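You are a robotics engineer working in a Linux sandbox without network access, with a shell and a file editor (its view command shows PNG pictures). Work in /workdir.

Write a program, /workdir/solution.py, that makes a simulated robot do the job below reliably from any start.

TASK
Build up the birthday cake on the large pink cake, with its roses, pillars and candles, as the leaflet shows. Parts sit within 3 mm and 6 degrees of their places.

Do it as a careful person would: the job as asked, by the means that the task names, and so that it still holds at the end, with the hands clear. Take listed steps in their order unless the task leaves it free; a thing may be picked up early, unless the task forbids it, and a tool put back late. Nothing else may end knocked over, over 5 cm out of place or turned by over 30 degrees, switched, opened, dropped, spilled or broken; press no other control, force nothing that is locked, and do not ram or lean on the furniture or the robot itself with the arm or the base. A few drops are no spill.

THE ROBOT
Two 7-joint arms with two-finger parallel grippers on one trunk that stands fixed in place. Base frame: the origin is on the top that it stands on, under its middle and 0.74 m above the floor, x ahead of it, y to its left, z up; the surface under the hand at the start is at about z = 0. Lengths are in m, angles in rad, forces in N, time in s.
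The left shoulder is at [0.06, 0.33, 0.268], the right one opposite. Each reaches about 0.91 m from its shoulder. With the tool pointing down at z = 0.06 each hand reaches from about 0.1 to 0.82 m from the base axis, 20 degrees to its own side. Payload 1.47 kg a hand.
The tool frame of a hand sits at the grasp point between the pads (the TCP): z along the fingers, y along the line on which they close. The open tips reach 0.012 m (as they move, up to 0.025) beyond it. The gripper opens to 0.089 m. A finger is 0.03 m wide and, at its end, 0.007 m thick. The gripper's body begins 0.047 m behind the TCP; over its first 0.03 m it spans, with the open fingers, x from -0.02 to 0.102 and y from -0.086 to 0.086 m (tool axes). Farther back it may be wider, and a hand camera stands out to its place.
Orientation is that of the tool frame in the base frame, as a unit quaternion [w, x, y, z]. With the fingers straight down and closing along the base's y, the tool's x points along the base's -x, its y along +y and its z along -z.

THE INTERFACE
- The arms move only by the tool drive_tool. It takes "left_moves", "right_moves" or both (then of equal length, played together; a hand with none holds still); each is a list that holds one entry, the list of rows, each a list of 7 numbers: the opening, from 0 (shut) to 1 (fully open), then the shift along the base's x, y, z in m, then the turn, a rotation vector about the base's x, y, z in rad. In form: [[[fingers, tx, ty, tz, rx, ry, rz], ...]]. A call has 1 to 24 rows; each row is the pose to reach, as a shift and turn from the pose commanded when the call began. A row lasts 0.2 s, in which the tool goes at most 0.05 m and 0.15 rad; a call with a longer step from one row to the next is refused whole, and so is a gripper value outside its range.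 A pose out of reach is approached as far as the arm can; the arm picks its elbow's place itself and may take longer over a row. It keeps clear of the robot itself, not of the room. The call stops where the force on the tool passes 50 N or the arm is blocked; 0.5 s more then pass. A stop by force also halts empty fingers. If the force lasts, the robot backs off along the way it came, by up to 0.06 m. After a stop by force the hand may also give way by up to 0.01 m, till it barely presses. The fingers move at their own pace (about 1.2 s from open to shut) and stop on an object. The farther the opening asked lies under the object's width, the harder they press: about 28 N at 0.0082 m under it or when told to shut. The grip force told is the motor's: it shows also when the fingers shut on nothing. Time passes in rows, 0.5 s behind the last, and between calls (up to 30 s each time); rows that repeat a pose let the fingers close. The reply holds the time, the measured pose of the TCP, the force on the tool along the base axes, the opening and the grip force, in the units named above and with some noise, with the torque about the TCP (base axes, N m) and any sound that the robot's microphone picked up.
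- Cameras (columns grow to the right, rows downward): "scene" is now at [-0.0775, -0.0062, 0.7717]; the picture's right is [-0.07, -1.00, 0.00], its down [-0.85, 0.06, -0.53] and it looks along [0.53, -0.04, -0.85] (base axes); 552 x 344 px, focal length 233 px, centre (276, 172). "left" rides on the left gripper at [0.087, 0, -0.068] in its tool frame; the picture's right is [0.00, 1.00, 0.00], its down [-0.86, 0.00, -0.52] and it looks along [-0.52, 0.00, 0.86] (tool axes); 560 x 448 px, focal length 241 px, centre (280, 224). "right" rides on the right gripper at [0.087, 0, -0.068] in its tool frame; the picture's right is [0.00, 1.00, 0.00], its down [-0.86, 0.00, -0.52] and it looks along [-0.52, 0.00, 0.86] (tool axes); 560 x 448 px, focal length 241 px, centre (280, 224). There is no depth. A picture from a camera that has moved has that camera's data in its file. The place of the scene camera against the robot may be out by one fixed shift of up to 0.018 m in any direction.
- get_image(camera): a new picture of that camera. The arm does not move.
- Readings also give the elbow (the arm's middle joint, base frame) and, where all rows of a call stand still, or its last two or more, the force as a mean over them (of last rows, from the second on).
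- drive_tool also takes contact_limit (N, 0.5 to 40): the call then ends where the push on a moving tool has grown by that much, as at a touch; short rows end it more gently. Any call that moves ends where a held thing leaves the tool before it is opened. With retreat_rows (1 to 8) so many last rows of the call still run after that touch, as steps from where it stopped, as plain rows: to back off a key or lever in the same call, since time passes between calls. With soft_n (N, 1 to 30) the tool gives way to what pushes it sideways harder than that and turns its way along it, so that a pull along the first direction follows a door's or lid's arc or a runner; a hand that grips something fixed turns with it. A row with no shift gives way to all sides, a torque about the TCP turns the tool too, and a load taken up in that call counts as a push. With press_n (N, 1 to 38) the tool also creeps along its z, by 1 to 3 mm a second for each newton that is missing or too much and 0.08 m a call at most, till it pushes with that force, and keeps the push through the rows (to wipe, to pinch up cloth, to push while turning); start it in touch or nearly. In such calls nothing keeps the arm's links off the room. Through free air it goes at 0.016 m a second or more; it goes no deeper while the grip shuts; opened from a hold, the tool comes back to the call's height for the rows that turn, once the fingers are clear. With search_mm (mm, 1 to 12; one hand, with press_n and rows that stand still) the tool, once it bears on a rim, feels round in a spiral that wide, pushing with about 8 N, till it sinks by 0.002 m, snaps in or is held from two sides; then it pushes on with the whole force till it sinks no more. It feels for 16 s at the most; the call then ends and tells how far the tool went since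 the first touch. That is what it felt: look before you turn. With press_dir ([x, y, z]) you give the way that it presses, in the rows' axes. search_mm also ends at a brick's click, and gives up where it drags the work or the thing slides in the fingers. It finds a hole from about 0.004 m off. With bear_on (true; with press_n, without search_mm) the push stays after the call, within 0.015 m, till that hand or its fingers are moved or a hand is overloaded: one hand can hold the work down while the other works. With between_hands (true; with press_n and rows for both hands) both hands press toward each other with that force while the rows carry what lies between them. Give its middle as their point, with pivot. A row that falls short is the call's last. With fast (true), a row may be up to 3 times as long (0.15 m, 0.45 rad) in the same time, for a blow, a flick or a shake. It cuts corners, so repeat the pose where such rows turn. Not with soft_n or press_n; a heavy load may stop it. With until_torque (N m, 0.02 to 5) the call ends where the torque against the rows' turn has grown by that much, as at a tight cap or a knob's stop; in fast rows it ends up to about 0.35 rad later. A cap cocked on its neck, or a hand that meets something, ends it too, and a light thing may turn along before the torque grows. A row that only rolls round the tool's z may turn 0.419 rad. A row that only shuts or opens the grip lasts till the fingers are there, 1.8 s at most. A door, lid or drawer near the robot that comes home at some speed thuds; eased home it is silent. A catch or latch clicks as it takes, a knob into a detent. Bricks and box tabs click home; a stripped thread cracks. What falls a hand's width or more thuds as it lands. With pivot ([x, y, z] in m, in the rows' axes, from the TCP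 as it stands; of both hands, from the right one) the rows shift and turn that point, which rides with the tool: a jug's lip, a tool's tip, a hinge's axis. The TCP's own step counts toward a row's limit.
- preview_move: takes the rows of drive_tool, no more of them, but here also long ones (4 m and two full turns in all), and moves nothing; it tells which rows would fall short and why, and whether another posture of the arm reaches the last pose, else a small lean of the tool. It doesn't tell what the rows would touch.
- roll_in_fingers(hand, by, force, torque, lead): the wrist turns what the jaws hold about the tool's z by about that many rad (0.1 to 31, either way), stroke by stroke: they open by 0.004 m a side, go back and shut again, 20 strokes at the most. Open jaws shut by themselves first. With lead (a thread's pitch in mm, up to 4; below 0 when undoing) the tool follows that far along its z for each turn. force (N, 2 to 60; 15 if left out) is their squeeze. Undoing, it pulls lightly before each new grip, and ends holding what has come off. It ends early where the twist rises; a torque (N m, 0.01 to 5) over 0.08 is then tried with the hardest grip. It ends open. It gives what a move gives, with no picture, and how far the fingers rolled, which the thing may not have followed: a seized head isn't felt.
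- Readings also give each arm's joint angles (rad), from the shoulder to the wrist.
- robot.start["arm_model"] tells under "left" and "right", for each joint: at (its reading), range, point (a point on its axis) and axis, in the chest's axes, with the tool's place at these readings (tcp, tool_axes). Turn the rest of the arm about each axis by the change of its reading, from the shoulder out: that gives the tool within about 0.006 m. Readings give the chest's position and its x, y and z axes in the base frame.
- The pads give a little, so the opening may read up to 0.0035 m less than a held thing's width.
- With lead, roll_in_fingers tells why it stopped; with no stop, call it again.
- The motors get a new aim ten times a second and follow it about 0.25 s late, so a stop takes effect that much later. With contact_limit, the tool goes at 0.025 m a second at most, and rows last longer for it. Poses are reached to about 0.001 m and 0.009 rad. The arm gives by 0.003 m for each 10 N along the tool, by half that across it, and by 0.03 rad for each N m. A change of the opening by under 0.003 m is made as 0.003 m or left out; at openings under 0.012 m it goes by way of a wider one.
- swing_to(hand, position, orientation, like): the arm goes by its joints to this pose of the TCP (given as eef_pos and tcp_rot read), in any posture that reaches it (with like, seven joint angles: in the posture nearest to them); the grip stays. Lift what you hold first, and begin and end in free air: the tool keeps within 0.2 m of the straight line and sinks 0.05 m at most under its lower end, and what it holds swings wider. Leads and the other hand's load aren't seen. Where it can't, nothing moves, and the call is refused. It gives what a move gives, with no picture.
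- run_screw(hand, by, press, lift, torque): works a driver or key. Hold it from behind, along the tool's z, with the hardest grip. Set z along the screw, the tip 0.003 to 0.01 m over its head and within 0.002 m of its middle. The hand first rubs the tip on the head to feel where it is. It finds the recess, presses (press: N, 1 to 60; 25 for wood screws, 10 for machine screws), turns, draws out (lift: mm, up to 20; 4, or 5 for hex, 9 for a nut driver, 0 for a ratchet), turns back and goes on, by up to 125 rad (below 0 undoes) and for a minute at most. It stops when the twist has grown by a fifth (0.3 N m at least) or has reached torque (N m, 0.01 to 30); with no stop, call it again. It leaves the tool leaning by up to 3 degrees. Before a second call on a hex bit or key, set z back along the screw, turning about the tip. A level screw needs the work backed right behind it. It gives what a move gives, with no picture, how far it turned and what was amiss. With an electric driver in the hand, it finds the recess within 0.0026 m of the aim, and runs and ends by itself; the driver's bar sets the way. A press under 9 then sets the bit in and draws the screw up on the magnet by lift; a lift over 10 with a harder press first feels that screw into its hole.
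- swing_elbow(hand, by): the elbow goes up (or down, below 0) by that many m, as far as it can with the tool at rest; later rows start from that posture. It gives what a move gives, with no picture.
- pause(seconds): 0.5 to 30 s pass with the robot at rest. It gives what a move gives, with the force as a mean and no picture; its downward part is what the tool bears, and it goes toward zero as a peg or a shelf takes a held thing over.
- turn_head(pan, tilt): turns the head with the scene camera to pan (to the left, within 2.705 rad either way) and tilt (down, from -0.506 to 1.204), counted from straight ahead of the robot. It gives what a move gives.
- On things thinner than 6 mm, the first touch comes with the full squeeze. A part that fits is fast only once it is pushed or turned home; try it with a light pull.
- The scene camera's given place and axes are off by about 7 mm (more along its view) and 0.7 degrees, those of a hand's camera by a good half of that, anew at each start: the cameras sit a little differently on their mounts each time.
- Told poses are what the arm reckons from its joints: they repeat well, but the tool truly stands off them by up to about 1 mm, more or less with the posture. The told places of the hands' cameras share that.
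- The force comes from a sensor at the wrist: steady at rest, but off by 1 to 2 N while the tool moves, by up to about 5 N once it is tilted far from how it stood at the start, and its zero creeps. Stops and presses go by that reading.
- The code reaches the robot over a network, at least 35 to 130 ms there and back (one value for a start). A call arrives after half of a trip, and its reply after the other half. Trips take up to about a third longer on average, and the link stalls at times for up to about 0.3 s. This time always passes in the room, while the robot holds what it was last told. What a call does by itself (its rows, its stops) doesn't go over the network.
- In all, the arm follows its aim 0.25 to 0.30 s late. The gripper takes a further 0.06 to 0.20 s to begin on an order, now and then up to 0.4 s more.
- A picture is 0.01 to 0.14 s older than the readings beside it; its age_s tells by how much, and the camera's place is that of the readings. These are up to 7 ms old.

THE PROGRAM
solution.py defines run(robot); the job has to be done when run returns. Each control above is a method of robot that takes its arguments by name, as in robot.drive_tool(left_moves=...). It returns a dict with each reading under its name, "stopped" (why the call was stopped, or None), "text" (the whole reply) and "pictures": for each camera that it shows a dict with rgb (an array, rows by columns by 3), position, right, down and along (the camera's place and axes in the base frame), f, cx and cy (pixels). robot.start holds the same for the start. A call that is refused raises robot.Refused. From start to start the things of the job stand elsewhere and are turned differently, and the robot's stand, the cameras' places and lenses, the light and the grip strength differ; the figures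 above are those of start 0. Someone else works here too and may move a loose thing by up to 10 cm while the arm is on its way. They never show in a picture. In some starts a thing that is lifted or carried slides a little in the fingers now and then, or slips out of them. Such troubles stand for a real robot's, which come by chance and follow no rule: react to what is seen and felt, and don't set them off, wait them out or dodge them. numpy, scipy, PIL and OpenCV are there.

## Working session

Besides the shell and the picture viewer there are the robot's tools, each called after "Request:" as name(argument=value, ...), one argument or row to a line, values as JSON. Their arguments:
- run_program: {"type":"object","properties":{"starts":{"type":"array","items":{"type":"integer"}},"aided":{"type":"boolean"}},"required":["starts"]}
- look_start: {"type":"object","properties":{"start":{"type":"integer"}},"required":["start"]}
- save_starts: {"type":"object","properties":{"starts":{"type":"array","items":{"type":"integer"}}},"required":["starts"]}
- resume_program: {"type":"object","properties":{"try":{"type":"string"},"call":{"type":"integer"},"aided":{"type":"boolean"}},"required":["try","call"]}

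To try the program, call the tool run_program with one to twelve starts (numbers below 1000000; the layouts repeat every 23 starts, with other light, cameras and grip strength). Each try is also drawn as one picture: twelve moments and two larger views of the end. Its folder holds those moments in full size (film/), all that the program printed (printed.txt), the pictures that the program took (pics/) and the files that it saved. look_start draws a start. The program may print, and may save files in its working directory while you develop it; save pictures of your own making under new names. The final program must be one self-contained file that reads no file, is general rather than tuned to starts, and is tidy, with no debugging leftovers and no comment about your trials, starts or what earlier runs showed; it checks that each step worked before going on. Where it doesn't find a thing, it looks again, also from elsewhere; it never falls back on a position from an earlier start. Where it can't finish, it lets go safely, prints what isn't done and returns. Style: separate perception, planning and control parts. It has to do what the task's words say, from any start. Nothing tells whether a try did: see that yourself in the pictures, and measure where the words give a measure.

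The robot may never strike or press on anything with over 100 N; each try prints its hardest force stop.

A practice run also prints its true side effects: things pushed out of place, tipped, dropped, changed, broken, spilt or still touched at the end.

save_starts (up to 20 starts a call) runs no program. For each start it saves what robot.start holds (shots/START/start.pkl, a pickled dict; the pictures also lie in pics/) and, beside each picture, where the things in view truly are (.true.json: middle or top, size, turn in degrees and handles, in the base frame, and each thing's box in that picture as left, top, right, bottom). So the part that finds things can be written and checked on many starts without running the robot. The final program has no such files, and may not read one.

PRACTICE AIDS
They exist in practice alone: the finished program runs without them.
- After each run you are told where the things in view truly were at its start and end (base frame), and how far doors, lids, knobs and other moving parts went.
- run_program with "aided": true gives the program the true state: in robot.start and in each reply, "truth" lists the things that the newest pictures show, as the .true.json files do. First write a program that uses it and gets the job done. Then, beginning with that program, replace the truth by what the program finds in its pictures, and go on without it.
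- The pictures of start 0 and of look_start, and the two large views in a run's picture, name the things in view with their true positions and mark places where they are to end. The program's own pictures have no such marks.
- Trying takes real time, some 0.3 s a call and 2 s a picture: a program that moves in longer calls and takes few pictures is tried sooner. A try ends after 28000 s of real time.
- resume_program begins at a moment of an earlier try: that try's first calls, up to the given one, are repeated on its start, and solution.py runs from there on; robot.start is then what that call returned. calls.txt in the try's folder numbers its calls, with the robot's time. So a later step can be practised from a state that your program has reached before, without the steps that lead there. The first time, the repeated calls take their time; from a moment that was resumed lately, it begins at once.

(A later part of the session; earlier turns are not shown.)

```bash
cd /workdir; cat src/s_scout.py src/h_marks.py
```

```text
# ======================================================================================
# Control: looking
# ======================================================================================

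PARTS = {PLATE: 1, ROSES['red']: 3, ROSES['yellow']: 3, CANDLE: 4, PILLAR: 4, HOLDER: 4}
NO_FIT, FAINT_FIT, CLEAR_FIT, MARKS_FIT = 0.08, 0.17, 0.28, 0.2
SEARCHED_HALF = np.array([0.56, 0.30])


class Scout:
    """Takes the cameras to where they can see, and keeps the world up to date."""

    def __init__(self, arms):
        self.arms, self.planner, self.world = arms, arms.planner, arms.planner.world
        self.random = self.planner.random
        self.mat = self.board = self.cake = self.small = None
        self.seats, self.phantoms = [], []

    def look_at(self, hands, points, blockers, earlier, ranges, elevations, rival=None):
        """A picture of the points; the other arm stays put if its balls are given as the rival."""
        arms, eyes = self.arms, [view.eye for view in earlier]
        options = [option for hand in hands
                   for option in self.planner.viewpoints(hand, arms.mounts[hand], points, blockers, eyes, ranges, elevations,
                                                         arms.joints(hand), arms.body(hand), rival)]
        return arms.picture(arms.go_to_any(options, rival is None))

    def sweep(self, centre, half, heights):
        """Yields pictures, without end, that together show a patch of the table from many sides."""
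        points = self.cells(centre, half - 0.03, [MAT_TOP], half.min() / 7).reshape(-1, 3)
        points = points[np.min([norm((points - arm.shoulder)[:, :2]) for arm in self.planner.arms.values()], 0) > 0.1]
        tall = [solid for item in self.world.items if item.summit > 0.07 and item not in UNSEEN for solid in item.solids]
        coverage = Coverage(self.planner, self.arms.mounts, points, heights, tall)
        while True:
            options = [coverage.next_views(hand, self.arms.joints(hand), self.arms.body(hand)) for hand in HANDS]
            view = self.arms.picture(self.arms.go_to_any(sum(options, [])))
            coverage.note(view.pose)
            yield view

    def cells(self, centre, half, heights, step):
        """A grid (x, y, z, 3) of points round a place, lined up with the mat."""
        sides = [np.arange(-extent, extent, step) for extent in half]
        points = transform(frame(self.mat[:3, :3], centre * [1, 1, 0]), grid(*sides, heights))
        return points.reshape(*map(len, sides), len(heights), 3)

    def survey(self):
        """Finds everything on the table, and where the cameras sit on the hands."""
        self.world.reset()
        self.find_table()
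        if Box(self.mat, MAT_HALF).distance(UNSEEN[1].centre) < 0.07:
            self.world.items.remove(UNSEEN[1])
        sweep = self.sweep(self.mat[:3, 3], SEARCHED_HALF, (0.34, 0.45))
        views = list(itertools.islice(sweep, 10))
        views += self.calibrate(views, sweep)
        self.find_furniture(views)
        for _ in range(3):
            cells = self.cells(self.board[:3, 3], SEARCHED_HALF, np.arange(1, 14) * 5 * MM, 5 * MM)
            if not sum(self.add_parts(shape, views, cells) for shape in PARTS):
                return
            views += itertools.islice(sweep, 3)

    def find_table(self):
        """Finds the grey mat with the head, which looks round if it does not show."""
        self.mat, fit = find_mat(View(self.arms.robot.start['pictures']['scene']))
        for pan in (0.0, 0.4, -0.4):
            if fit > 0.3:
                return
            self.arms.park()
            self.arms.robot.turn_head(pan=pan, tilt=1.0)
            self.mat, fit = find_mat(self.arms.picture(None))
        raise Setback('the board was not found')

    def calibrate(self, views, sweep):
        """Finds the large cake and the cameras' mounts, and returns the pictures taken for that."""
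        recent, taken = views, []
        for _ in range(3):
            top = find_pink_disc([view.past() for view in recent], self.mat)
            if top is not None:
                fresh = []
                for hand, side in itertools.product(HANDS, (-1, 0, 1)):
                    with contextlib.suppress(NoWay):
                        fresh.append(self.look_down(hand, top, side))
                pose, mounts, agreeing = calibrate([view.past() for view in recent + fresh], top)
                taken += fresh
                if agreeing > 0.75:
                    break
            recent = list(itertools.islice(sweep, 6))
            taken += recent
        else:
            raise Setback('the large cake was not found')
        self.arms.mounts.update(mounts)
        for view in views + taken:
            view.pose = view.tool @ mounts[view.hand]
        if not first_hole_is_red([view.past() for view in fresh or recent], pose):
            pose = pose @ frame(about(2, np.pi))
        self.cake = self.world.add(Thing(BIG_CAKE, pose))
        return taken

    def look_down(self, hand, target, side):
        """A picture from above and to one side, with the picture's right turned that way."""
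        azimuth = azimuth_of(target - self.planner.arms[hand].shoulder) + 1.7 * side
        offsets = grid(*[np.arange(-2, 3) * 0.02] * 2, [0, 0.04, 0.1, 0.16])
        eyes = target + direction(azimuth) * (0.12 if side else 0.03) + UP * 0.25 + offsets
        poses = camera_poses(self.arms.mounts[hand], target, eyes)
        costs = 8 * norm(offsets)[:, None, None] + 2 * angle_between(poses[..., :3, 0], direction(azimuth))
        options = self.planner.choose(hand, poses.reshape(-1, 4, 4), costs.ravel(), self.arms.joints(hand), self.arms.body(hand))
        return self.arms.picture(self.arms.go_to_any(options))

    def find_furniture(self, views):
        """Finds the board, the leaflet and the small cake, and with that frees the arms to go low."""
        seen = [view.past(self.cake.solids) for view in views]
        self.board, fit = find_board(seen, self.mat)
        if fit < 0.12:
            raise Setback('the racks were not found')
        for hand in HANDS:
            self.arms.casts[hand] = colour_cast([view for view in seen if view.hand == hand], self.board).astype(np.float32)
        for view in views:
            view.tints -= self.arms.casts[view.hand]
        self.world.items.insert(0, board_at(self.board))
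        self.add_leaflet(seen)
        stand = transform(self.board, STAND_PLACE[None])[0] * [1, 1, 0] + UP * (STAND_TOP + SMALL_CAKE.length)
        pose, fit = match_holes(seen, SMALL_CAKE, upright(stand), 0.02, np.radians(np.arange(90)))
        self.small = self.world.add(Thing(SMALL_CAKE, pose))
        self.seats = seats_of(self.cake, self.small)
        self.world.items[:] = [item for item in self.world.items if item not in UNSEEN]

    def add_leaflet(self, views):
        """Finds the leaflet roughly, and then exactly with a look at each of its sides."""
        sheet, fit = find_leaflet(views, self.board, self.random)
        if fit < 0.1:
            return
        for side in (-1, 1):
            edge = transform(sheet, SHEET_HALF * grid([0], [side], [-0.6, 0, 0.6]) + [0.02, 0, 0])
            with contextlib.suppress(NoWay):
                view = self.look_at(HANDS, edge, leaflet_at(sheet).solids, [], [0.3, 0.36, 0.42], [1.0, 1.25, 0.75, 1.5])
                views = views + [view.past(self.cake.solids)]
        sheet, fit = find_leaflet(views, self.board, self.random)
        if fit > 0.15:
            self.world.add(leaflet_at(sheet))

    def add_parts(self, shape, views, cells, least=FAINT_FIT):
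        """Adds those parts of a shape that the world lacks and the views show; returns how many it still lacks.

        Places where a close look has already shown nothing are doubted.
        """
        lacking = self.lacking(shape)
        found = find_parts(shape, views, cells, self.world, lacking, self.random) if lacking else []
        found = [(fit - 0.1 * sum(ghost.shape is shape and ghost.distance(thing.middle) < 5 * MM for ghost in self.phantoms), thing)
                 for fit, thing in found]
        found = sorted(found, key=lambda entry: -entry[0])[:lacking]
        return lacking - len([self.world.add(thing) for fit, thing in found if fit > least])

    def lacking(self, shape):
        return PARTS[shape] - sum(thing.shape is shape for thing in self.world.things())

    def placed(self):
        return [seat for step in self.seats for seat in step if seat.part]

    def loose(self, shape):
        placed = [seat.part for seat in self.placed()]
        return [thing for thing in self.world.things() if thing.shape is shape and thing not in placed]

    def forget(self, thing):
        """Gives up a part that is not where it was thought to be."""
        self.world.items.remove(thing)
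        raise Lost(thing.shape, thing.middle)

    def inspect(self, thing):
        """Looks at a loose part from two sides, or more if it shows poorly, and corrects its pose; returns the views."""
        shape, views, fit = thing.shape, [], 0.0
        points = thing.top + np.outer(np.linspace(0, 0.7 * shape.length, 4), thing.axis) + UP * min(shape.radius, 5 * MM)
        cells = self.cells(thing.middle, np.full(2, 0.02 + shape.radius), thing.middle[2] + np.arange(-5, 6) * 4 * MM, 4 * MM)
        while len(views) < 2 or (len(views) < 4 and -NO_FIT < fit < CLEAR_FIT):
            views.append(self.look_at(HANDS, points, self.world.solids([thing]), views, 0.14 + 1.2 * shape.radius + np.array([0, 0.04, 0.09]),
                                      [0.85 if len(views) < 2 else 0.55, 0.65, 1.1, 1.35]))
            if len(views) > 1:
                found = find_parts(shape, views, cells, self.world.without(thing), 0, self.random, [thing.middle])
                fit, seen = found[0] if found else (-1.0, None)
        if fit < FAINT_FIT:
            self.phantoms.append(thing)
            self.forget(thing)
        thing.place(seen.pose)
        return views

    def check(self, thing, views):
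        """Corrects a loose part's pose with the help of the last view, in which it has to show."""
        views, platforms = [view.past(self.world.solids([thing])) for view in views], self.world.platforms(thing.middle, 0.08)
        fit = Fitter(thing.shape, views[-1:], self.random, platforms).refine(thing.pose, 1.5 * MM, 0.05, 0.02, rounds=5)[2]
        if fit < NO_FIT and views[-1].sees(thing.middle, thing.shape.radius):
            self.forget(thing)
        fitter = Fitter(thing.shape, views, self.random, platforms)
        level, plumb = abs(thing.axis[2]) < 1e-6, abs(thing.axis[2]) > 1 - 1e-6
        thing.place(fitter.refine(thing.pose, 1.2 * MM, 0 if plumb else (0 if level else 0.06, 0.06), 0.02)[0])

    def search(self, shape, spot):
        """Looks for a missing part round the spot, and then all over the table."""
        heights = np.arange(1, max(thing.summit for thing in self.world.things()) / 5 / MM + 6) * 5 * MM
        for centre, half, eye_heights, counts in ((spot, np.full(2, 0.17), (0.24, 0.36), (3, 2)),
                                                  (self.board[:3, 3], SEARCHED_HALF + 0.1, (0.3, 0.45), (8, 4, 4))):
            sweep, views = self.sweep(centre, half, eye_heights), []
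            for count in counts:
                views += itertools.islice(sweep, count)
                if not self.add_parts(shape, views, self.cells(centre, half, heights, 5 * MM), 0.25):
                    return

    def landmarks(self, cake, focus, hidden=None):
        """The marks by which a cake is found; one of its holes may be hidden by a part that is not yet noted there."""
        filled = [seat for seat in self.placed() if seat.host is cake and seat.hole is not None]
        holes = sorted(set(range(len(cake.shape.holes))) - {seat.hole for seat in filled} - {hidden})
        return Landmarks(cake, holes, [seat.part for seat in filled], focus)

    def move(self, thing, motion):
        """Notes that a thing has moved, with all that it carries."""
        thing.place(motion @ thing.pose)
        for seat in self.placed():
            if seat.host is thing:
                self.move(seat.part, motion)

    def register(self, views, seat, held=(), hidden=None):
        """Corrects the place of the seat's cake and the views so that both agree about the seat; returns the views."""
        marks, solids, views = self.landmarks(seat.host, seat.mouth, hidden), self.world.solids() + list(held), list(views)
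        found = {i: marks.offset(view.past(solids, 11 * MM)) for i, view in enumerate(views) if unit(view.eye - seat.mouth)[2] > 0.33}
        offsets = {i: offset for i, (offset, fit, _) in found.items() if fit > MARKS_FIT}
        if not offsets:
            if any(fit < MARKS_FIT / 2 and shown > 0.8 for _, fit, shown in found.values()):
                raise Lost(seat.host.shape, seat.host.top)
            return views
        shift = common_shift([views[i] for i in offsets], np.array(list(offsets.values())), seat.mouth)
        self.move(seat.host, frame(origin=shift))
        for i, offset in offsets.items():
            sight = unit(seat.mouth - views[i].eye)
            views[i] = views[i].moved(shift - sight * (shift @ sight) - offset)
        return views

    def views_round(self, thing, ranges, elevations):
        """Two pictures of a thing's top from different sides."""
        points, views = thing.top + UP * MM + 0.6 * thing.shape.radii[0] * circle(4), []
        for _ in range(2):
            views.append(self.look_at(HANDS, points, self.world.solids([thing]), views, ranges, elevations))
        return views

    def locate(self, cake, span, rise=0.0):
        """Corrects a cake's pose by its marks; it may be off by that much sideways and upward."""
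        views = self.views_round(cake, 1.5 * cake.shape.radius + np.array([0.06, 0.1, 0.15]), [0.85, 1.05, 0.7])
        marks = self.landmarks(cake, cake.top)
        views = [view.past(self.world.solids([cake, *marks.parts])) for view in views]
        motion, fit = marks.motion(views, span, np.pi / 4, rise, self.random)
        if fit < MARKS_FIT:
            raise Lost(cake.shape, cake.top)
        self.move(cake, motion)

    def search_cake(self, shape):
        """Looks for a cake that is not where it was."""
        if shape is SMALL_CAKE:
            return self.locate(self.small, 40 * MM)
        views = itertools.islice(self.sweep(self.cake.top, np.full(2, 0.2), (0.36, 0.45)), 4)
        top = find_pink_disc([view.past() for view in views], self.mat)
        if top is not None:
            self.move(self.cake, frame(origin=(top - self.cake.top) * [1, 1, 0]))
        return self.locate(self.cake, 20 * MM)

    def find_spike(self, seat):
        """Moves the small cake's seat to where the plate's spike truly stands."""
        plate = next(other.part for other in self.placed() if other.shape is PLATE)
        views = self.register(self.views_round(plate, [0.22, 0.26, 0.3], [0.7, 0.9]), seat)
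        fitter = Fitter(PLATE, [view.past(self.world.solids([plate])) for view in views], self.random)
        pose, _, fit = fitter.refine(plate.pose, 1.5 * MM, 0.01, 0.01)
        if fit > FAINT_FIT:
            seat.shift((pose - seat.pose)[:3, 3] * [1, 1, 0])

    def gauge(self, part, seat):
        """How far a part that has been left in a seat is from home."""
        cameras = {hand: self.arms.pose(hand) @ self.arms.mounts[hand] for hand in HANDS}
        views = [self.arms.picture(hand) for hand, camera in cameras.items()
                 if norm(seat.mouth - camera[:3, 3]) < 0.3 and angle_between(seat.mouth - camera[:3, 3], camera[:3, 2]) < 0.75]
        for attempt in range(3):
            if attempt or not views:
                views = [self.look_at(HANDS, part.top[None] + UP * MM, self.world.solids([part]), views, [0.16, 0.2, 0.25], [0.6, 0.8])]
            views = self.register(views, seat, hidden=seat.hole)
            height, fit = height_over_seat([view.past(self.world.solids([part])) for view in views], seat)
            if fit > FAINT_FIT:
                return height
        return self.forget(part)

    def review(self, seats):
        """Looks over filled seats; one whose part does not show in it counts as free again."""
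        views = []
        while seats and len(views) < 4:
            tops = np.array([seat.part.top + UP * MM for seat in seats])
            views.append(self.look_at(HANDS, tops, self.world.solids(), views, [0.2, 0.25, 0.3], [0.75, 0.6, 0.95]))
            found = [height_over_seat([views[-1].past(self.world.solids([seat.part]))], seat) for seat in seats]
            seats = [seat for seat, (height, fit) in zip(seats, found) if fit < FAINT_FIT or height > 4 * MM]
        for seat in seats:
            seat.part = None

    def watch(self, hand, thing, seat, track):
        """Pictures from both hands of a thing held over its seat; `track` lists postures that the hand will take."""
        arm, views = self.planner.arms[hand], [self.arms.picture(hand)]
        ends = thing.top + np.outer(thing.shape.length - np.array([0, 5, 12, 22]) * MM, thing.axis)
        points = np.vstack([seat.mouth + UP * MM + 3 * MM * circle(3), ends])
        blockers = self.world.solids() + arm.solids(self.arms.joints(hand), self.arms.pose(hand), self.arms.opening(hand))
        rival = self.planner.occupied(hand, np.vstack([track, self.arms.joints(hand)]), self.arms.body(hand))
        looks = [(points, np.array([0.14, 0.17, 0.21, 0.27]), [0.6, 0.45, 0.8])]
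        if thing.shape is PLATE:
            looks = [(transform(thing.pose, FEET + UP * 8 * MM), np.array([0.17, 0.2, 0.24, 0.3]), [0.12, 0.03, 0.22])] * 2
        for points, ranges, elevations in looks:
            with contextlib.suppress(NoWay):
                views.append(self.look_at([OTHER[hand]], points, blockers, views, ranges, elevations, rival))
        return views
# ======================================================================================
# Perception: a part over its seat
# ======================================================================================

class Landmarks:
    """The free holes of a cake and the parts on it; those near the focus count most."""

    def __init__(self, cake, holes, parts, focus):
        self.centres, self.bores = cake.holes()[holes], cake.shape.bores[holes]
        self.top, self.parts, self.focus = cake.top, parts, focus

    def weight(self, point):
        return 1 / (1 + (norm(point - self.focus) / 0.045) ** 2)

    def evidence(self, view, motions):
        """How well the view bears out each motion (n, 4, 4) of the cake, and how much of the marks it shows."""
        total, shown = np.zeros(len(motions)), 0.0
        width = max(0.6 * MM, 0.9 * norm(view.eye - self.focus) / view.focal)
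        for centre, bore in zip(self.centres, self.bores):
            rings = centre + np.array([bore - width, bore + width])[:, None, None] * circle(24)
            seen = view.sees(transform(motions, rings[1])) * self.weight(centre) / 24
            inner, outer = (sample(view.tints, view.project(transform(motions, ring)))[..., 0] for ring in rings)
            total += (np.sqrt(np.clip(1 - np.exp(inner - outer), 0, 0.6)) * seen).sum(1) - 0.15 * seen.sum(1)
            shown += seen.sum(1).mean()
        for part in self.parts:
            poses, weight = motions @ part.pose, 0.4 * self.weight(part.middle)
            support, seen = outline_of(part.shape).evidence(view, poses[:, :3, 3], poses[:, :3, 2], 1.0)
            total, shown = total + weight * support, shown + weight * seen.mean()
        return total, shown

    def offset(self, view, span=5 * MM):
        """How far, across the line of sight, the marks show from where they should; the fit; and how much shows."""
        across, shift = axes_along(self.focus - view.eye)[:, :2], np.zeros(3)
        for half in (span, 1.2 * MM):
            shifts = shift + grid(*[np.linspace(-half, half, 13)] * 2) @ across.T
            total, shown = self.evidence(view, frame(origin=shifts))
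            weights = np.maximum(total - total.max() + 0.08 * abs(total.max()), 0) + 1e-12
            shift = shifts[total.argmax()] if half == span else weights @ shifts / weights.sum()
        return shift, total.max() / (shown + 0.1), shown

    def motion(self, views, span, turn, rise, random):
        """The motion of the cake, by about that shift, turn and rise at most, that the views bear out best; and the fit."""
        def motions(values):
            return frame(about(2, values[..., 3]), self.top + values[..., :3]) @ frame(origin=-self.top)

        def score(values):
            return sum(self.evidence(view, motions(values))[0] for view in views)

        steps = np.array([2.5 * MM, 2.5 * MM, 3 * MM, 3 * MM / norm(self.centres - self.top).max(initial=0.075)])
        counts = np.floor(np.array([span, span, rise, turn]) / steps)
        tries = grid(*(np.arange(-count, count + 1) for count in counts)) * steps
        best = tries[np.concatenate([score(some) for some in np.array_split(tries, 1 + len(tries) // 2000)]).argmax()]
        values, total = search(score, best, steps * [0.5, 0.5, 0.5 if rise else 1e-4, 0.5], random, 7, 60)
        return motions(values), total / (0.1 + sum(self.evidence(view, motions(values[None]))[1] for view in views))


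def common_shift(views, offsets, focus):
    """The level shift of a cake that best explains the offsets seen in the views."""
    across = np.vstack([axes_along(focus - view.eye)[:, :2].T for view in views])
    seen = np.sum(across * np.repeat(offsets, 2, 0), 1)
    return np.r_[np.linalg.solve(across[:, :2].T @ across[:, :2] + 0.05 * np.eye(2), across[:, :2].T @ seen), 0]


def fit_held(shape, views, pose, tool, random, trust):
    """The pose of a part in a hand, and the fit. It is taken to have slid only if that fits better by `trust`."""
    fitter, across = Fitter(shape, views, random), tool[:3, 1]
    pad = transform(tool, UP[None] * (finger_reach(0.02) - 8 * MM))[0]
    pad = pose[:3, 3] + pose[:3, 2] * np.clip((pad - pose[:3, 3]) @ pose[:3, 2], 0, shape.length)
    tight, loose = np.array([[0.8 * MM, 0.5 * MM, 0.8 * MM, 0.02, 0.012], [5.5 * MM, 0.7 * MM, 5.5 * MM, 0.27, 0.02]])

    def unpack(values):
        turns = rotation(values[:, 3:] @ [across, np.cross(across, pose[:3, 2])])
        return pad + turns @ (pose[:3, 3] - pad) + values[:, :3] @ tool[:3, :3].T, turns @ pose[:3, 2]

    def score(values, scale, spread=1.0):
        return fitter.support(*unpack(values), spread)[0] - 0.01 * norm(values / scale) ** 2

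    shifts = np.arange(-5, 6) * 2 * MM
    slides = grid(shifts, [0], shifts, np.radians(np.arange(-40, 41, 4)), [0])
    kept = search(functools.partial(score, scale=tight), np.zeros(5), tight, random, 8)
    slid = search(functools.partial(score, scale=loose), slides[score(slides, loose, 1.6).argmax()], 1.4 * tight, random, 10)
    tops, axes = unpack((slid if slid[1] > kept[1] + trust else kept)[0][None])
    total, seen = fitter.support(tops, axes)
    return frame(axes_along(axes[0], pose[:3, 0]), tops[0]), total[0] / (seen[0] + 0.25 * len(views) ** 0.5)


def height_over_seat(views, seat):
    """How far a part that stands in a seat is from home, and the fit."""
    heights = np.arange(-3 * MM, seat.shape.entry, 0.25 * MM)
    tops = seat.pose[:3, 3] + np.outer(heights, UP)
    total, seen = Fitter(seat.shape, views, None).support(tops, np.tile(-UP, (len(tops), 1)))
    fits = ndimage.gaussian_filter1d(total / (seen + 0.25), 1.5)
    return heights[fits.argmax()], fits.max()


def turn_to_feet(views, plate):
    """The plate's pose, turned about its axis so that its feet lie where they show; and the fit."""
    turns = np.radians(np.arange(-45, 45, 0.5))
    tops = transform(plate @ frame(about(2, turns)), FEET).reshape(-1, 3)
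    axes = np.tile(plate[:3, 2], (len(tops), 1))
    total, seen = np.sum([outline_of(FOOT).evidence(view, tops, axes, 1.0) for view in views], 0).reshape(2, -1, 4).sum(2)
    fits = ndimage.gaussian_filter1d(total / (seen + 0.5), 1.5, mode='wrap')
    return plate @ frame(about(2, turns[fits.argmax()])), fits.max() - np.median(fits)
```

```bash
cd /workdir; cat src/g_parts.py src/d_view.py
```

```text
# ======================================================================================
# Perception: the loose parts
# ======================================================================================

SURE_FIT = 0.4
LOOK_ALIKE = {'yellow': 'gold', 'gold': 'yellow'}


class Outline:
    """Points on a shape's silhouette and on its face, for each angle between its axis and the eye.

    They are given in the shape's frame, turned so that the eye lies toward +x.
    """

    STEP, EDGE_POINTS, FACE_POINTS = np.radians(5), 48, 16

    def __init__(self, shape):
        self.palette = sorted(set(shape.colours))
        corners = np.vstack([[0, 0], np.c_[shape.depths, shape.radii], [shape.length, 0]])
        along = np.r_[0, np.cumsum(norm(np.diff(corners, axis=0)))]
        self.grain = along[-1] / 170
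        marks = np.arange(0, along[-1], self.grain)
        depths, radii = (np.interp(marks, along, column) for column in corners.T)
        rings = radii[:, None, None] * circle(96) + depths[:, None, None] * UP
        rows = np.clip(np.searchsorted(along, marks) - 2, 0, len(shape.colours) - 1)
        colours = np.repeat([self.palette.index(shape.colours[row]) for row in rows], rings.shape[1])
        tables = [self.trace(rings, colours, tilt) for tilt in np.arange(0, np.pi + 0.01, self.STEP)]
        self.points, self.normals, self.colours, sizes = (np.array(table) for table in zip(*tables))
        self.weights = np.repeat(sizes / sizes.mean(0), [self.EDGE_POINTS, self.FACE_POINTS], 1) / self.points.shape[1]

    def trace(self, rings, colours, tilt):
        axes, points = about(1, tilt), rings.reshape(-1, 3)
        flat = (rings @ axes)[..., :2] / self.grain * 2
        flat += 4 - flat.min((0, 1))
        front = np.full((flat.max((0, 1))[::-1] + 5).astype(int), -1, np.int32)
        for i in np.arange(len(rings) - 1)[::1 if tilt < np.pi / 2 else -1]:
            hull = cv2.convexHull(np.round(flat[i:i + 2].reshape(-1, 2)).astype(np.int32))
            cv2.fillConvexPoly(front, hull, int(i))
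        mask = (front >= 0).astype(np.uint8)
        rim = max(cv2.findContours(mask, cv2.RETR_EXTERNAL, cv2.CHAIN_APPROX_NONE)[0], key=len)[:, 0]
        picks = np.linspace(0, len(rim), self.EDGE_POINTS, endpoint=False).astype(int)
        tangents = unit(rim[(picks + 4) % len(rim)] - rim[picks - 4])
        inside = np.argwhere(cv2.erode(mask, np.ones((5, 5))))[:, ::-1]
        spots = np.vstack([rim[picks], inside[np.linspace(0, len(inside) - 1, self.FACE_POINTS + 2).astype(int)[1:-1]]])
        ring = front[spots[:, 1], spots[:, 0]]
        nearest = ring * rings.shape[1] + norm(flat[ring] - spots[:, None]).argmin(1)
        places = np.c_[(spots - flat[0, 0]) * self.grain / 2, points[nearest] @ axes[:, 2]] @ axes.T
        normals = np.c_[-tangents[:, 1], tangents[:, 0], np.zeros(len(picks))] @ axes.T
        return places, normals, colours[nearest], (cv2.arcLength(rim, True), mask.sum())

    def evidence(self, view, tops, axes, spread, by_cake=False):
        """For each pose: the mean support (-1 to 1) that its points get from the view, and the share seen.

        By a cake, white takes on the cake's colour: there faint edges count, and none that lack the part's colour.
        """
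        toward = view.eye - tops
        sides = np.round(angle_between(toward, axes) / self.STEP).astype(int)
        turned = np.swapaxes(axes_along(axes, toward), 1, 2)
        points = tops[:, None] + self.points[sides] @ turned
        pixel = (spread * norm(toward) / view.focal)[:, None, None]
        edge, face = np.split(points, [self.EDGE_POINTS], 1)
        outward, depth = self.normals[sides] @ turned, np.clip(1.5 * MM, pixel, 2.2 * pixel)
        places = np.hstack([edge - outward * pixel, edge + outward * pixel, edge - outward * depth, face])
        inner, outer, body = np.split(sample(view.tints, view.project(places)), [self.EDGE_POINTS, 2 * self.EDGE_POINTS], 1)
        palette = [('pale' if by_cake else 'ivory') if colour == 'white' else colour for colour in self.palette]
        own = np.choose(self.colours[sides], [likeness(colour, body) for colour in palette])
        half, anyhow, bar = (0.15, 0.8, 0.7) if by_cake else (0.35, 1.1, 0.45)
        edges = contrast(inner, outer, half) * (anyhow + (2 - anyhow) * own[:, :self.EDGE_POINTS]) - bar
        seen = view.sees(points) * self.weights[sides]
        return (np.hstack([edges, own[:, self.EDGE_POINTS:] - 0.6]) * seen).sum(1), seen.sum(1)


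outline_of = functools.cache(Outline)


def sphere(count):
    """Directions spread evenly all round."""
    steps = np.arange(count) + 0.5
    return direction(steps * np.pi * (3 - 5 ** 0.5), np.arcsin(1 - 2 * steps / count))


class Fitter:
    """Fits a shape to several views. With platforms it has to rest on them or on the table; without, it is by a cake."""

    def __init__(self, shape, views, random, platforms=None):
        self.shape, self.views, self.random, self.platforms = shape, views, random, platforms

    def unrest(self, tops, axes):
        """How far each pose floats or sinks in, from 0 to 1; an upright part may stand in a hole."""
        if self.platforms is None or self.shape is PLATE:
            return 0
        rings = tops[:, None] + axes[:, None] * self.shape.depths[:, None]
        lowest = rings[..., 2] - self.shape.radii * norm(axes[:, :2])[:, None]
        floating = (lowest - level_under(rings, self.platforms)).min(1)
        sunk = (level_under(rings, self.platforms[:1]) - lowest).max(1)
        for solid in self.platforms[1:]:
            inside = (0.5 * self.shape.radii - solid.distance(rings)).max(1)
            sunk = np.maximum(sunk, inside * ramp(axes[:, 2], -0.998, -0.99))
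        miss = np.maximum(np.maximum(floating, sunk) - 0.5 * MM, 0)
        return miss / (miss + 4 * MM)

    def support(self, tops, axes, spread=1.0):
        """How well the views bear out each pose, and how much of it they show; both summed over the views."""
        total, seen = np.sum([outline_of(self.shape).evidence(view, tops, axes, spread, self.platforms is None)
                              for view in self.views], 0)
        return total - 0.3 * len(self.views) * self.unrest(tops, axes), seen

    def refine(self, pose, shift, turn, stiffness=0.0, spread=1.0, rounds=12):
        """The best pose near the given one, its support, and its fit (about 0.5 for a true part, 0 for none).

        `shift` and `turn` tell how far off the pose may be, and `stiffness` how much it is to be trusted.
        """
        scale = np.r_[np.full(3, shift), np.broadcast_to(turn, 2)]

        def unpack(values):
            axes = unit(pose[:3, 2] + (values * scale)[..., 3:] @ pose[:3, :2].T)
            return pose[:3, 3] + (values * scale)[..., :3] + (pose[:3, 2] - axes) * self.shape.middle, axes

        def score(values):
            return self.support(*unpack(values), spread)[0] - stiffness * np.log1p(norm(values) ** 2)

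        top, axis = unpack(search(score, np.zeros(5), np.ones(5), self.random, rounds)[0])
        total, seen = self.support(top[None], axis[None], spread)
        return frame(axes_along(axis, pose[:3, 0]), top), total[0], total[0] / (seen[0] + 0.25 * len(self.views) ** 0.5)

    def any_way(self, spot):
        """The pose of a part whose middle lies near the spot, and its fit. Poses of easy rest are favoured."""
        shape, axes = self.shape, np.vstack([-UP, UP, sphere(260)])
        axes = axes[axes[:, 2] < {PLATE: -0.8, CANDLE: 0.3}.get(shape, 2)]
        depths = shape.middle + shape.length * (np.linspace(-0.3, 0.3, 5) if shape.length > 0.05 else np.zeros(1))
        tops = spot - axes * depths[:, None, None]
        scores = self.support(tops.reshape(-1, 3), np.tile(axes, (len(depths), 1)), 2.0)[0].reshape(tops.shape[:2])
        poses, scores = frame(axes_along(axes), tops[scores.argmax(0), range(len(axes))]), scores.max(0)
        rough = []
        while len(rough) < 4 and np.isfinite(scores.max()):
            best = scores.argmax()
            scores[angle_between(axes, axes[best]) < 0.9] = -np.inf
            rough.append(self.refine(poses[best], 3 * MM, 0.2, spread=1.4, rounds=6))
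        free = self.refine(max(rough, key=lambda entry: entry[1])[0], 1.5 * MM, 0.12)
        found = [(1.0, free)]
        for pose in poses[np.abs(axes[:, 2]) == 1]:
            found.append((1.15 if pose[2, 2] < 0 else 1.03, self.refine(pose, 3 * MM, 0, rounds=9)))
        if abs(free[0][2, 2]) < 0.6:
            flat = frame(axes_along(free[0][:3, 2] * [1, 1, 0], UP), free[0][:3, 3] + UP * free[0][2, 2] * shape.middle)
            found.append((1.1, self.refine(flat, 2 * MM, (0, 0.1), rounds=9)))
        pose, _, fit = max(found, key=lambda entry: entry[0] * entry[1][1])[1]
        return pose, fit


def nearest_views(views, spot, count=8):
    return sorted((view for view in views if view.sees(spot, 15 * MM)), key=lambda view: norm(view.eye - spot))[:count]


def coloured_spots(views, colour, cells, size, count):
    """The cells (x, y, z, 3) at which most views show a blob of the colour, best first."""
    votes = pooled(views, [likeness(colour, view.tints) for view in views], cells, 1.0)
    step = norm(cells[1, 0, 0] - cells[0, 0, 0])
    votes = ndimage.gaussian_filter(votes, size / step / 2, mode='constant')
    peaks = np.argwhere((votes == ndimage.maximum_filter(votes, 1 + 2 * int(size / step + 0.5))) & (votes > 0.12))
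    peaks = peaks[np.argsort(-votes[tuple(peaks.T)])[:count]]
    return cells[tuple(peaks.T)]


def find_parts(shape, views, cells, world, count, random, hunches=()):
    """Parts of a shape that the world does not hold yet, as (fit, thing), best first.

    About `count` are expected; `hunches` are spots to try besides those that the colour points to.
    """
    colour, size = shape.colours[0], min(shape.radius, 25 * MM)
    alike = [solid for item in world.items for solid in item.solids_of(colour, LOOK_ALIKE.get(colour, colour))]
    views = [view.past(world.solids()).blind_to(alike) for view in views]
    found = []
    for spot in [*coloured_spots(views, colour, cells, size, 2 * count + 3), *hunches]:
        near = nearest_views(views, spot)
        if len(near) >= 2 and not (count and any(fit > SURE_FIT and thing.distance(spot) < 0 for fit, thing in found)):
            pose, fit = Fitter(shape, near, random, world.platforms(spot, 0.08)).any_way(spot)
            found.append((fit, Thing(shape, pose)))
    kept = []
    for fit, thing in sorted(found, key=lambda entry: -entry[0]):
        if min(item.distance(thing.middle) for item in world.items + [other for _, other in kept]) > 3 * MM:
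            kept.append((fit, thing))
    return kept


# ======================================================================================
# Perception: pictures
# ======================================================================================

def ramp(values, start, end):
    """0 at `start`, 1 at `end`, and linear between them."""
    return np.clip((values - start) / (end - start), 0, 1)


def sample(image, pixels, outside=0.0):
    """The image, read between its pixels at the given (column, row) places."""
    flat = np.asarray(pixels, np.float32).reshape(-1, 2)
    count, width = len(flat), 1024
    flat = np.pad(flat, ((0, -count % width), (0, 0))).reshape(-1, width, 2)
    values = cv2.remap(image, flat, None, cv2.INTER_LINEAR, borderValue=(outside,) * 4)
    return values.reshape((-1,) + image.shape[2:])[:count].reshape(pixels.shape[:-1] + image.shape[2:])


def tints_of(rgb):
    """An image of log brightness, and of red and blue against green as log ratios."""
    logs = np.log(cv2.GaussianBlur(rgb.astype(np.float32), (0, 0), 0.6) + 4)
    return np.dstack([logs[..., 1], logs[..., 0] - logs[..., 1], logs[..., 2] - logs[..., 1]])


class View:
    """One picture with the pose of its camera: x to the right, y down and z along the view."""

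    def __init__(self, picture, hand=None):
        self.hand, self.rgb, self.robot = hand, np.asarray(picture['rgb']), []
        self.tints, self.focal = tints_of(self.rgb), float(picture['f'])
        self.middle = np.array([picture['cx'], picture['cy']]) - 0.5
        self.size = np.array(self.rgb.shape[1::-1])
        axes = np.array([picture[key] for key in ('right', 'down', 'along')], float).T
        self.pose = frame(rotation(rotation_vector(axes)), picture['position'])

    @property
    def eye(self):
        return self.pose[:3, 3]

    def project(self, points):
        """Pixels (column, row) of points; those behind the camera fall far outside."""
        local = (points - self.eye) @ self.pose[:3, :3]
        ahead = local[..., 2:]
        return np.where(ahead > 0.01, self.middle + self.focal * local[..., :2] / np.maximum(ahead, 0.01), -1e4)

    def rays(self, pixels):
        flat = (pixels - self.middle) / self.focal
        return unit(np.concatenate([flat, np.ones_like(flat[..., :1])], -1) @ self.pose[:3, :3].T)

    def on_level(self, pixels, height):
        rays = self.rays(pixels)
        return self.eye + rays * ((height - self.eye[2]) / np.minimum(rays[..., 2], -1e-3))[..., None]

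    def shows(self, pixels, margin=0):
        return ((pixels >= margin) & (pixels <= self.size - 1 - margin)).all(-1)

    def depth_of(self, solids):
        """How far each pixel sees before it meets one of the solids, erring on the near side."""
        columns, rows = (np.arange(0.5, size, 2) for size in self.size)
        rays = self.rays(np.stack(np.meshgrid(columns, rows), -1))
        depth = np.full(rays.shape[:2], 9.0, np.float32)
        for solid in solids:
            local = (solid.centre - self.eye) @ self.pose[:3, :3]
            if local[2] + solid.reach < 0.02:
                continue
            ahead = np.maximum(local[2] + np.array([-1, 1]) * solid.reach, 0.01)[:, None, None]
            corners = self.middle + self.focal * (local[:2] + np.array([[-1], [1]]) * solid.reach) / ahead
            low, high = (np.clip(end / 2, 0, 1e4).astype(int) for end in (corners.min((0, 1)), corners.max((0, 1)) + 3))
            window = np.s_[low[1]:high[1], low[0]:high[0]]
            depth[window] = np.minimum(depth[window], solid.hit(self.eye, rays[window]))
        return cv2.resize(cv2.erode(depth, np.ones((3, 3))), tuple(self.size), interpolation=cv2.INTER_NEAREST)

    def past(self, solids=(), slack=0.0):
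        """The same view, knowing that the robot and these solids hide what lies over `slack` behind them."""
        other = copy.copy(self)
        other.screen = self.depth_of([*self.robot, *solids]) + slack
        return other

    def moved(self, shift):
        other = copy.copy(self)
        other.pose = shifted(self.pose, shift)
        return other

    def blind_to(self, solids):
        """The same view, with nothing seen in front of these solids either."""
        other = copy.copy(self)
        other.screen = np.where(self.depth_of(solids) < np.minimum(self.screen + 0.03, 5), 0, self.screen) if solids else self.screen
        return other

    def sees(self, points, slack=3 * MM):
        """Whether points lie in the picture with nothing known before them."""
        pixels = self.project(points)
        column, row = np.moveaxis(np.clip(np.round(pixels), 0, self.size - 1).astype(int), -1, 0)
        return self.shows(pixels, 2) & (self.screen[row, column] > norm(points - self.eye) - slack)


def likeness(colour, tints):
    """How much tints (..., 3) look like a named colour, from 0 to 1."""
    light, red, blue = np.moveaxis(tints, -1, 0)
    return {
        'red': lambda: ramp(red, 0.55, 0.9) * ramp(blue, -0.7, -0.3),
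        'yellow': lambda: ramp(blue, -0.65, -1.05) * ramp(red, 0.6, 0.42),
        'gold': lambda: ramp(red + blue, -0.25, -0.42) * ramp(blue, -0.3, -0.5),
        'blue': lambda: ramp(blue - red, 0.17, 0.4),
        'white': lambda: ramp(blue, -0.33, -0.22) * ramp(red + blue, 0.1, 0) * ramp(light + 2 * (red - blue), 4.8, 5.3),
        'pink': lambda: ramp(red, 0.04, 0.1) * ramp(blue, -0.13, -0.05) * ramp(light, 4.4, 4.8),
        'grey': lambda: ramp(red - blue, 0.16, 0.06) * ramp(red, 0.09, 0.04) * ramp(np.abs(light - 4.3), 1.2, 0.8),
        'ivory': lambda: (ramp(light + 6 * (red - blue), 4.6, 5.2) * ramp(red - blue + 0.15 * light, 1.28, 1.15)
                          * ramp(light, 3.6, 4.1) * ramp(red + blue, 0.25, 0.12)),
        'pale': lambda: ramp(light, 3.7, 4.1) * ramp(red, 0.75, 0.5) * ramp(blue, -0.6, -0.35) * ramp(blue - red, 0.12, 0.04),
        'wood': lambda: ramp(red - blue, 0.3, 0.45) * ramp(red, 0.06, 0.14) * ramp(blue, -0.15, -0.25),
    }[colour]()


def contrast(tints, others, half=0.35):
    """How clearly two colours differ, from 0 to 1; a difference of `half` gives 0.5."""
    difference = norm((tints - others) * np.array([1, 2, 2], np.float32))
    return difference / (difference + half)


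def pooled(views, images, points, doubt=0.3):
    """The mean of the images at the points, over the views that see them; unseen points get 0."""
    total, count = 0, doubt
    for view, image in zip(views, images):
        seen = view.sees(points)
        total, count = total + seen * sample(image, view.project(points)), count + seen
    return total / count


def search(score, start, spread, random, rounds=12, count=80):
    """Climbs to a peak of a score that takes many rows of values at once; returns the values and their score."""
    middle, scatter, weights = np.array(start, float), np.diag(spread), np.log(count // 5 + 0.5) - np.log1p(range(count // 5))
    weights /= weights.sum()
    for _ in range(rounds):
        steps = random.normal(size=(count // 2, len(middle))) @ scatter.T
        steps = np.vstack([steps, -steps])
        best = steps[np.argsort(-score(middle + steps))[:len(weights)]]
        middle = middle + weights @ best
        scatter = np.linalg.cholesky(0.25 * scatter @ scatter.T + 0.75 * (best.T * weights) @ best + 1e-18 * np.eye(len(middle)))
    return middle, score(middle[None])[0]
```

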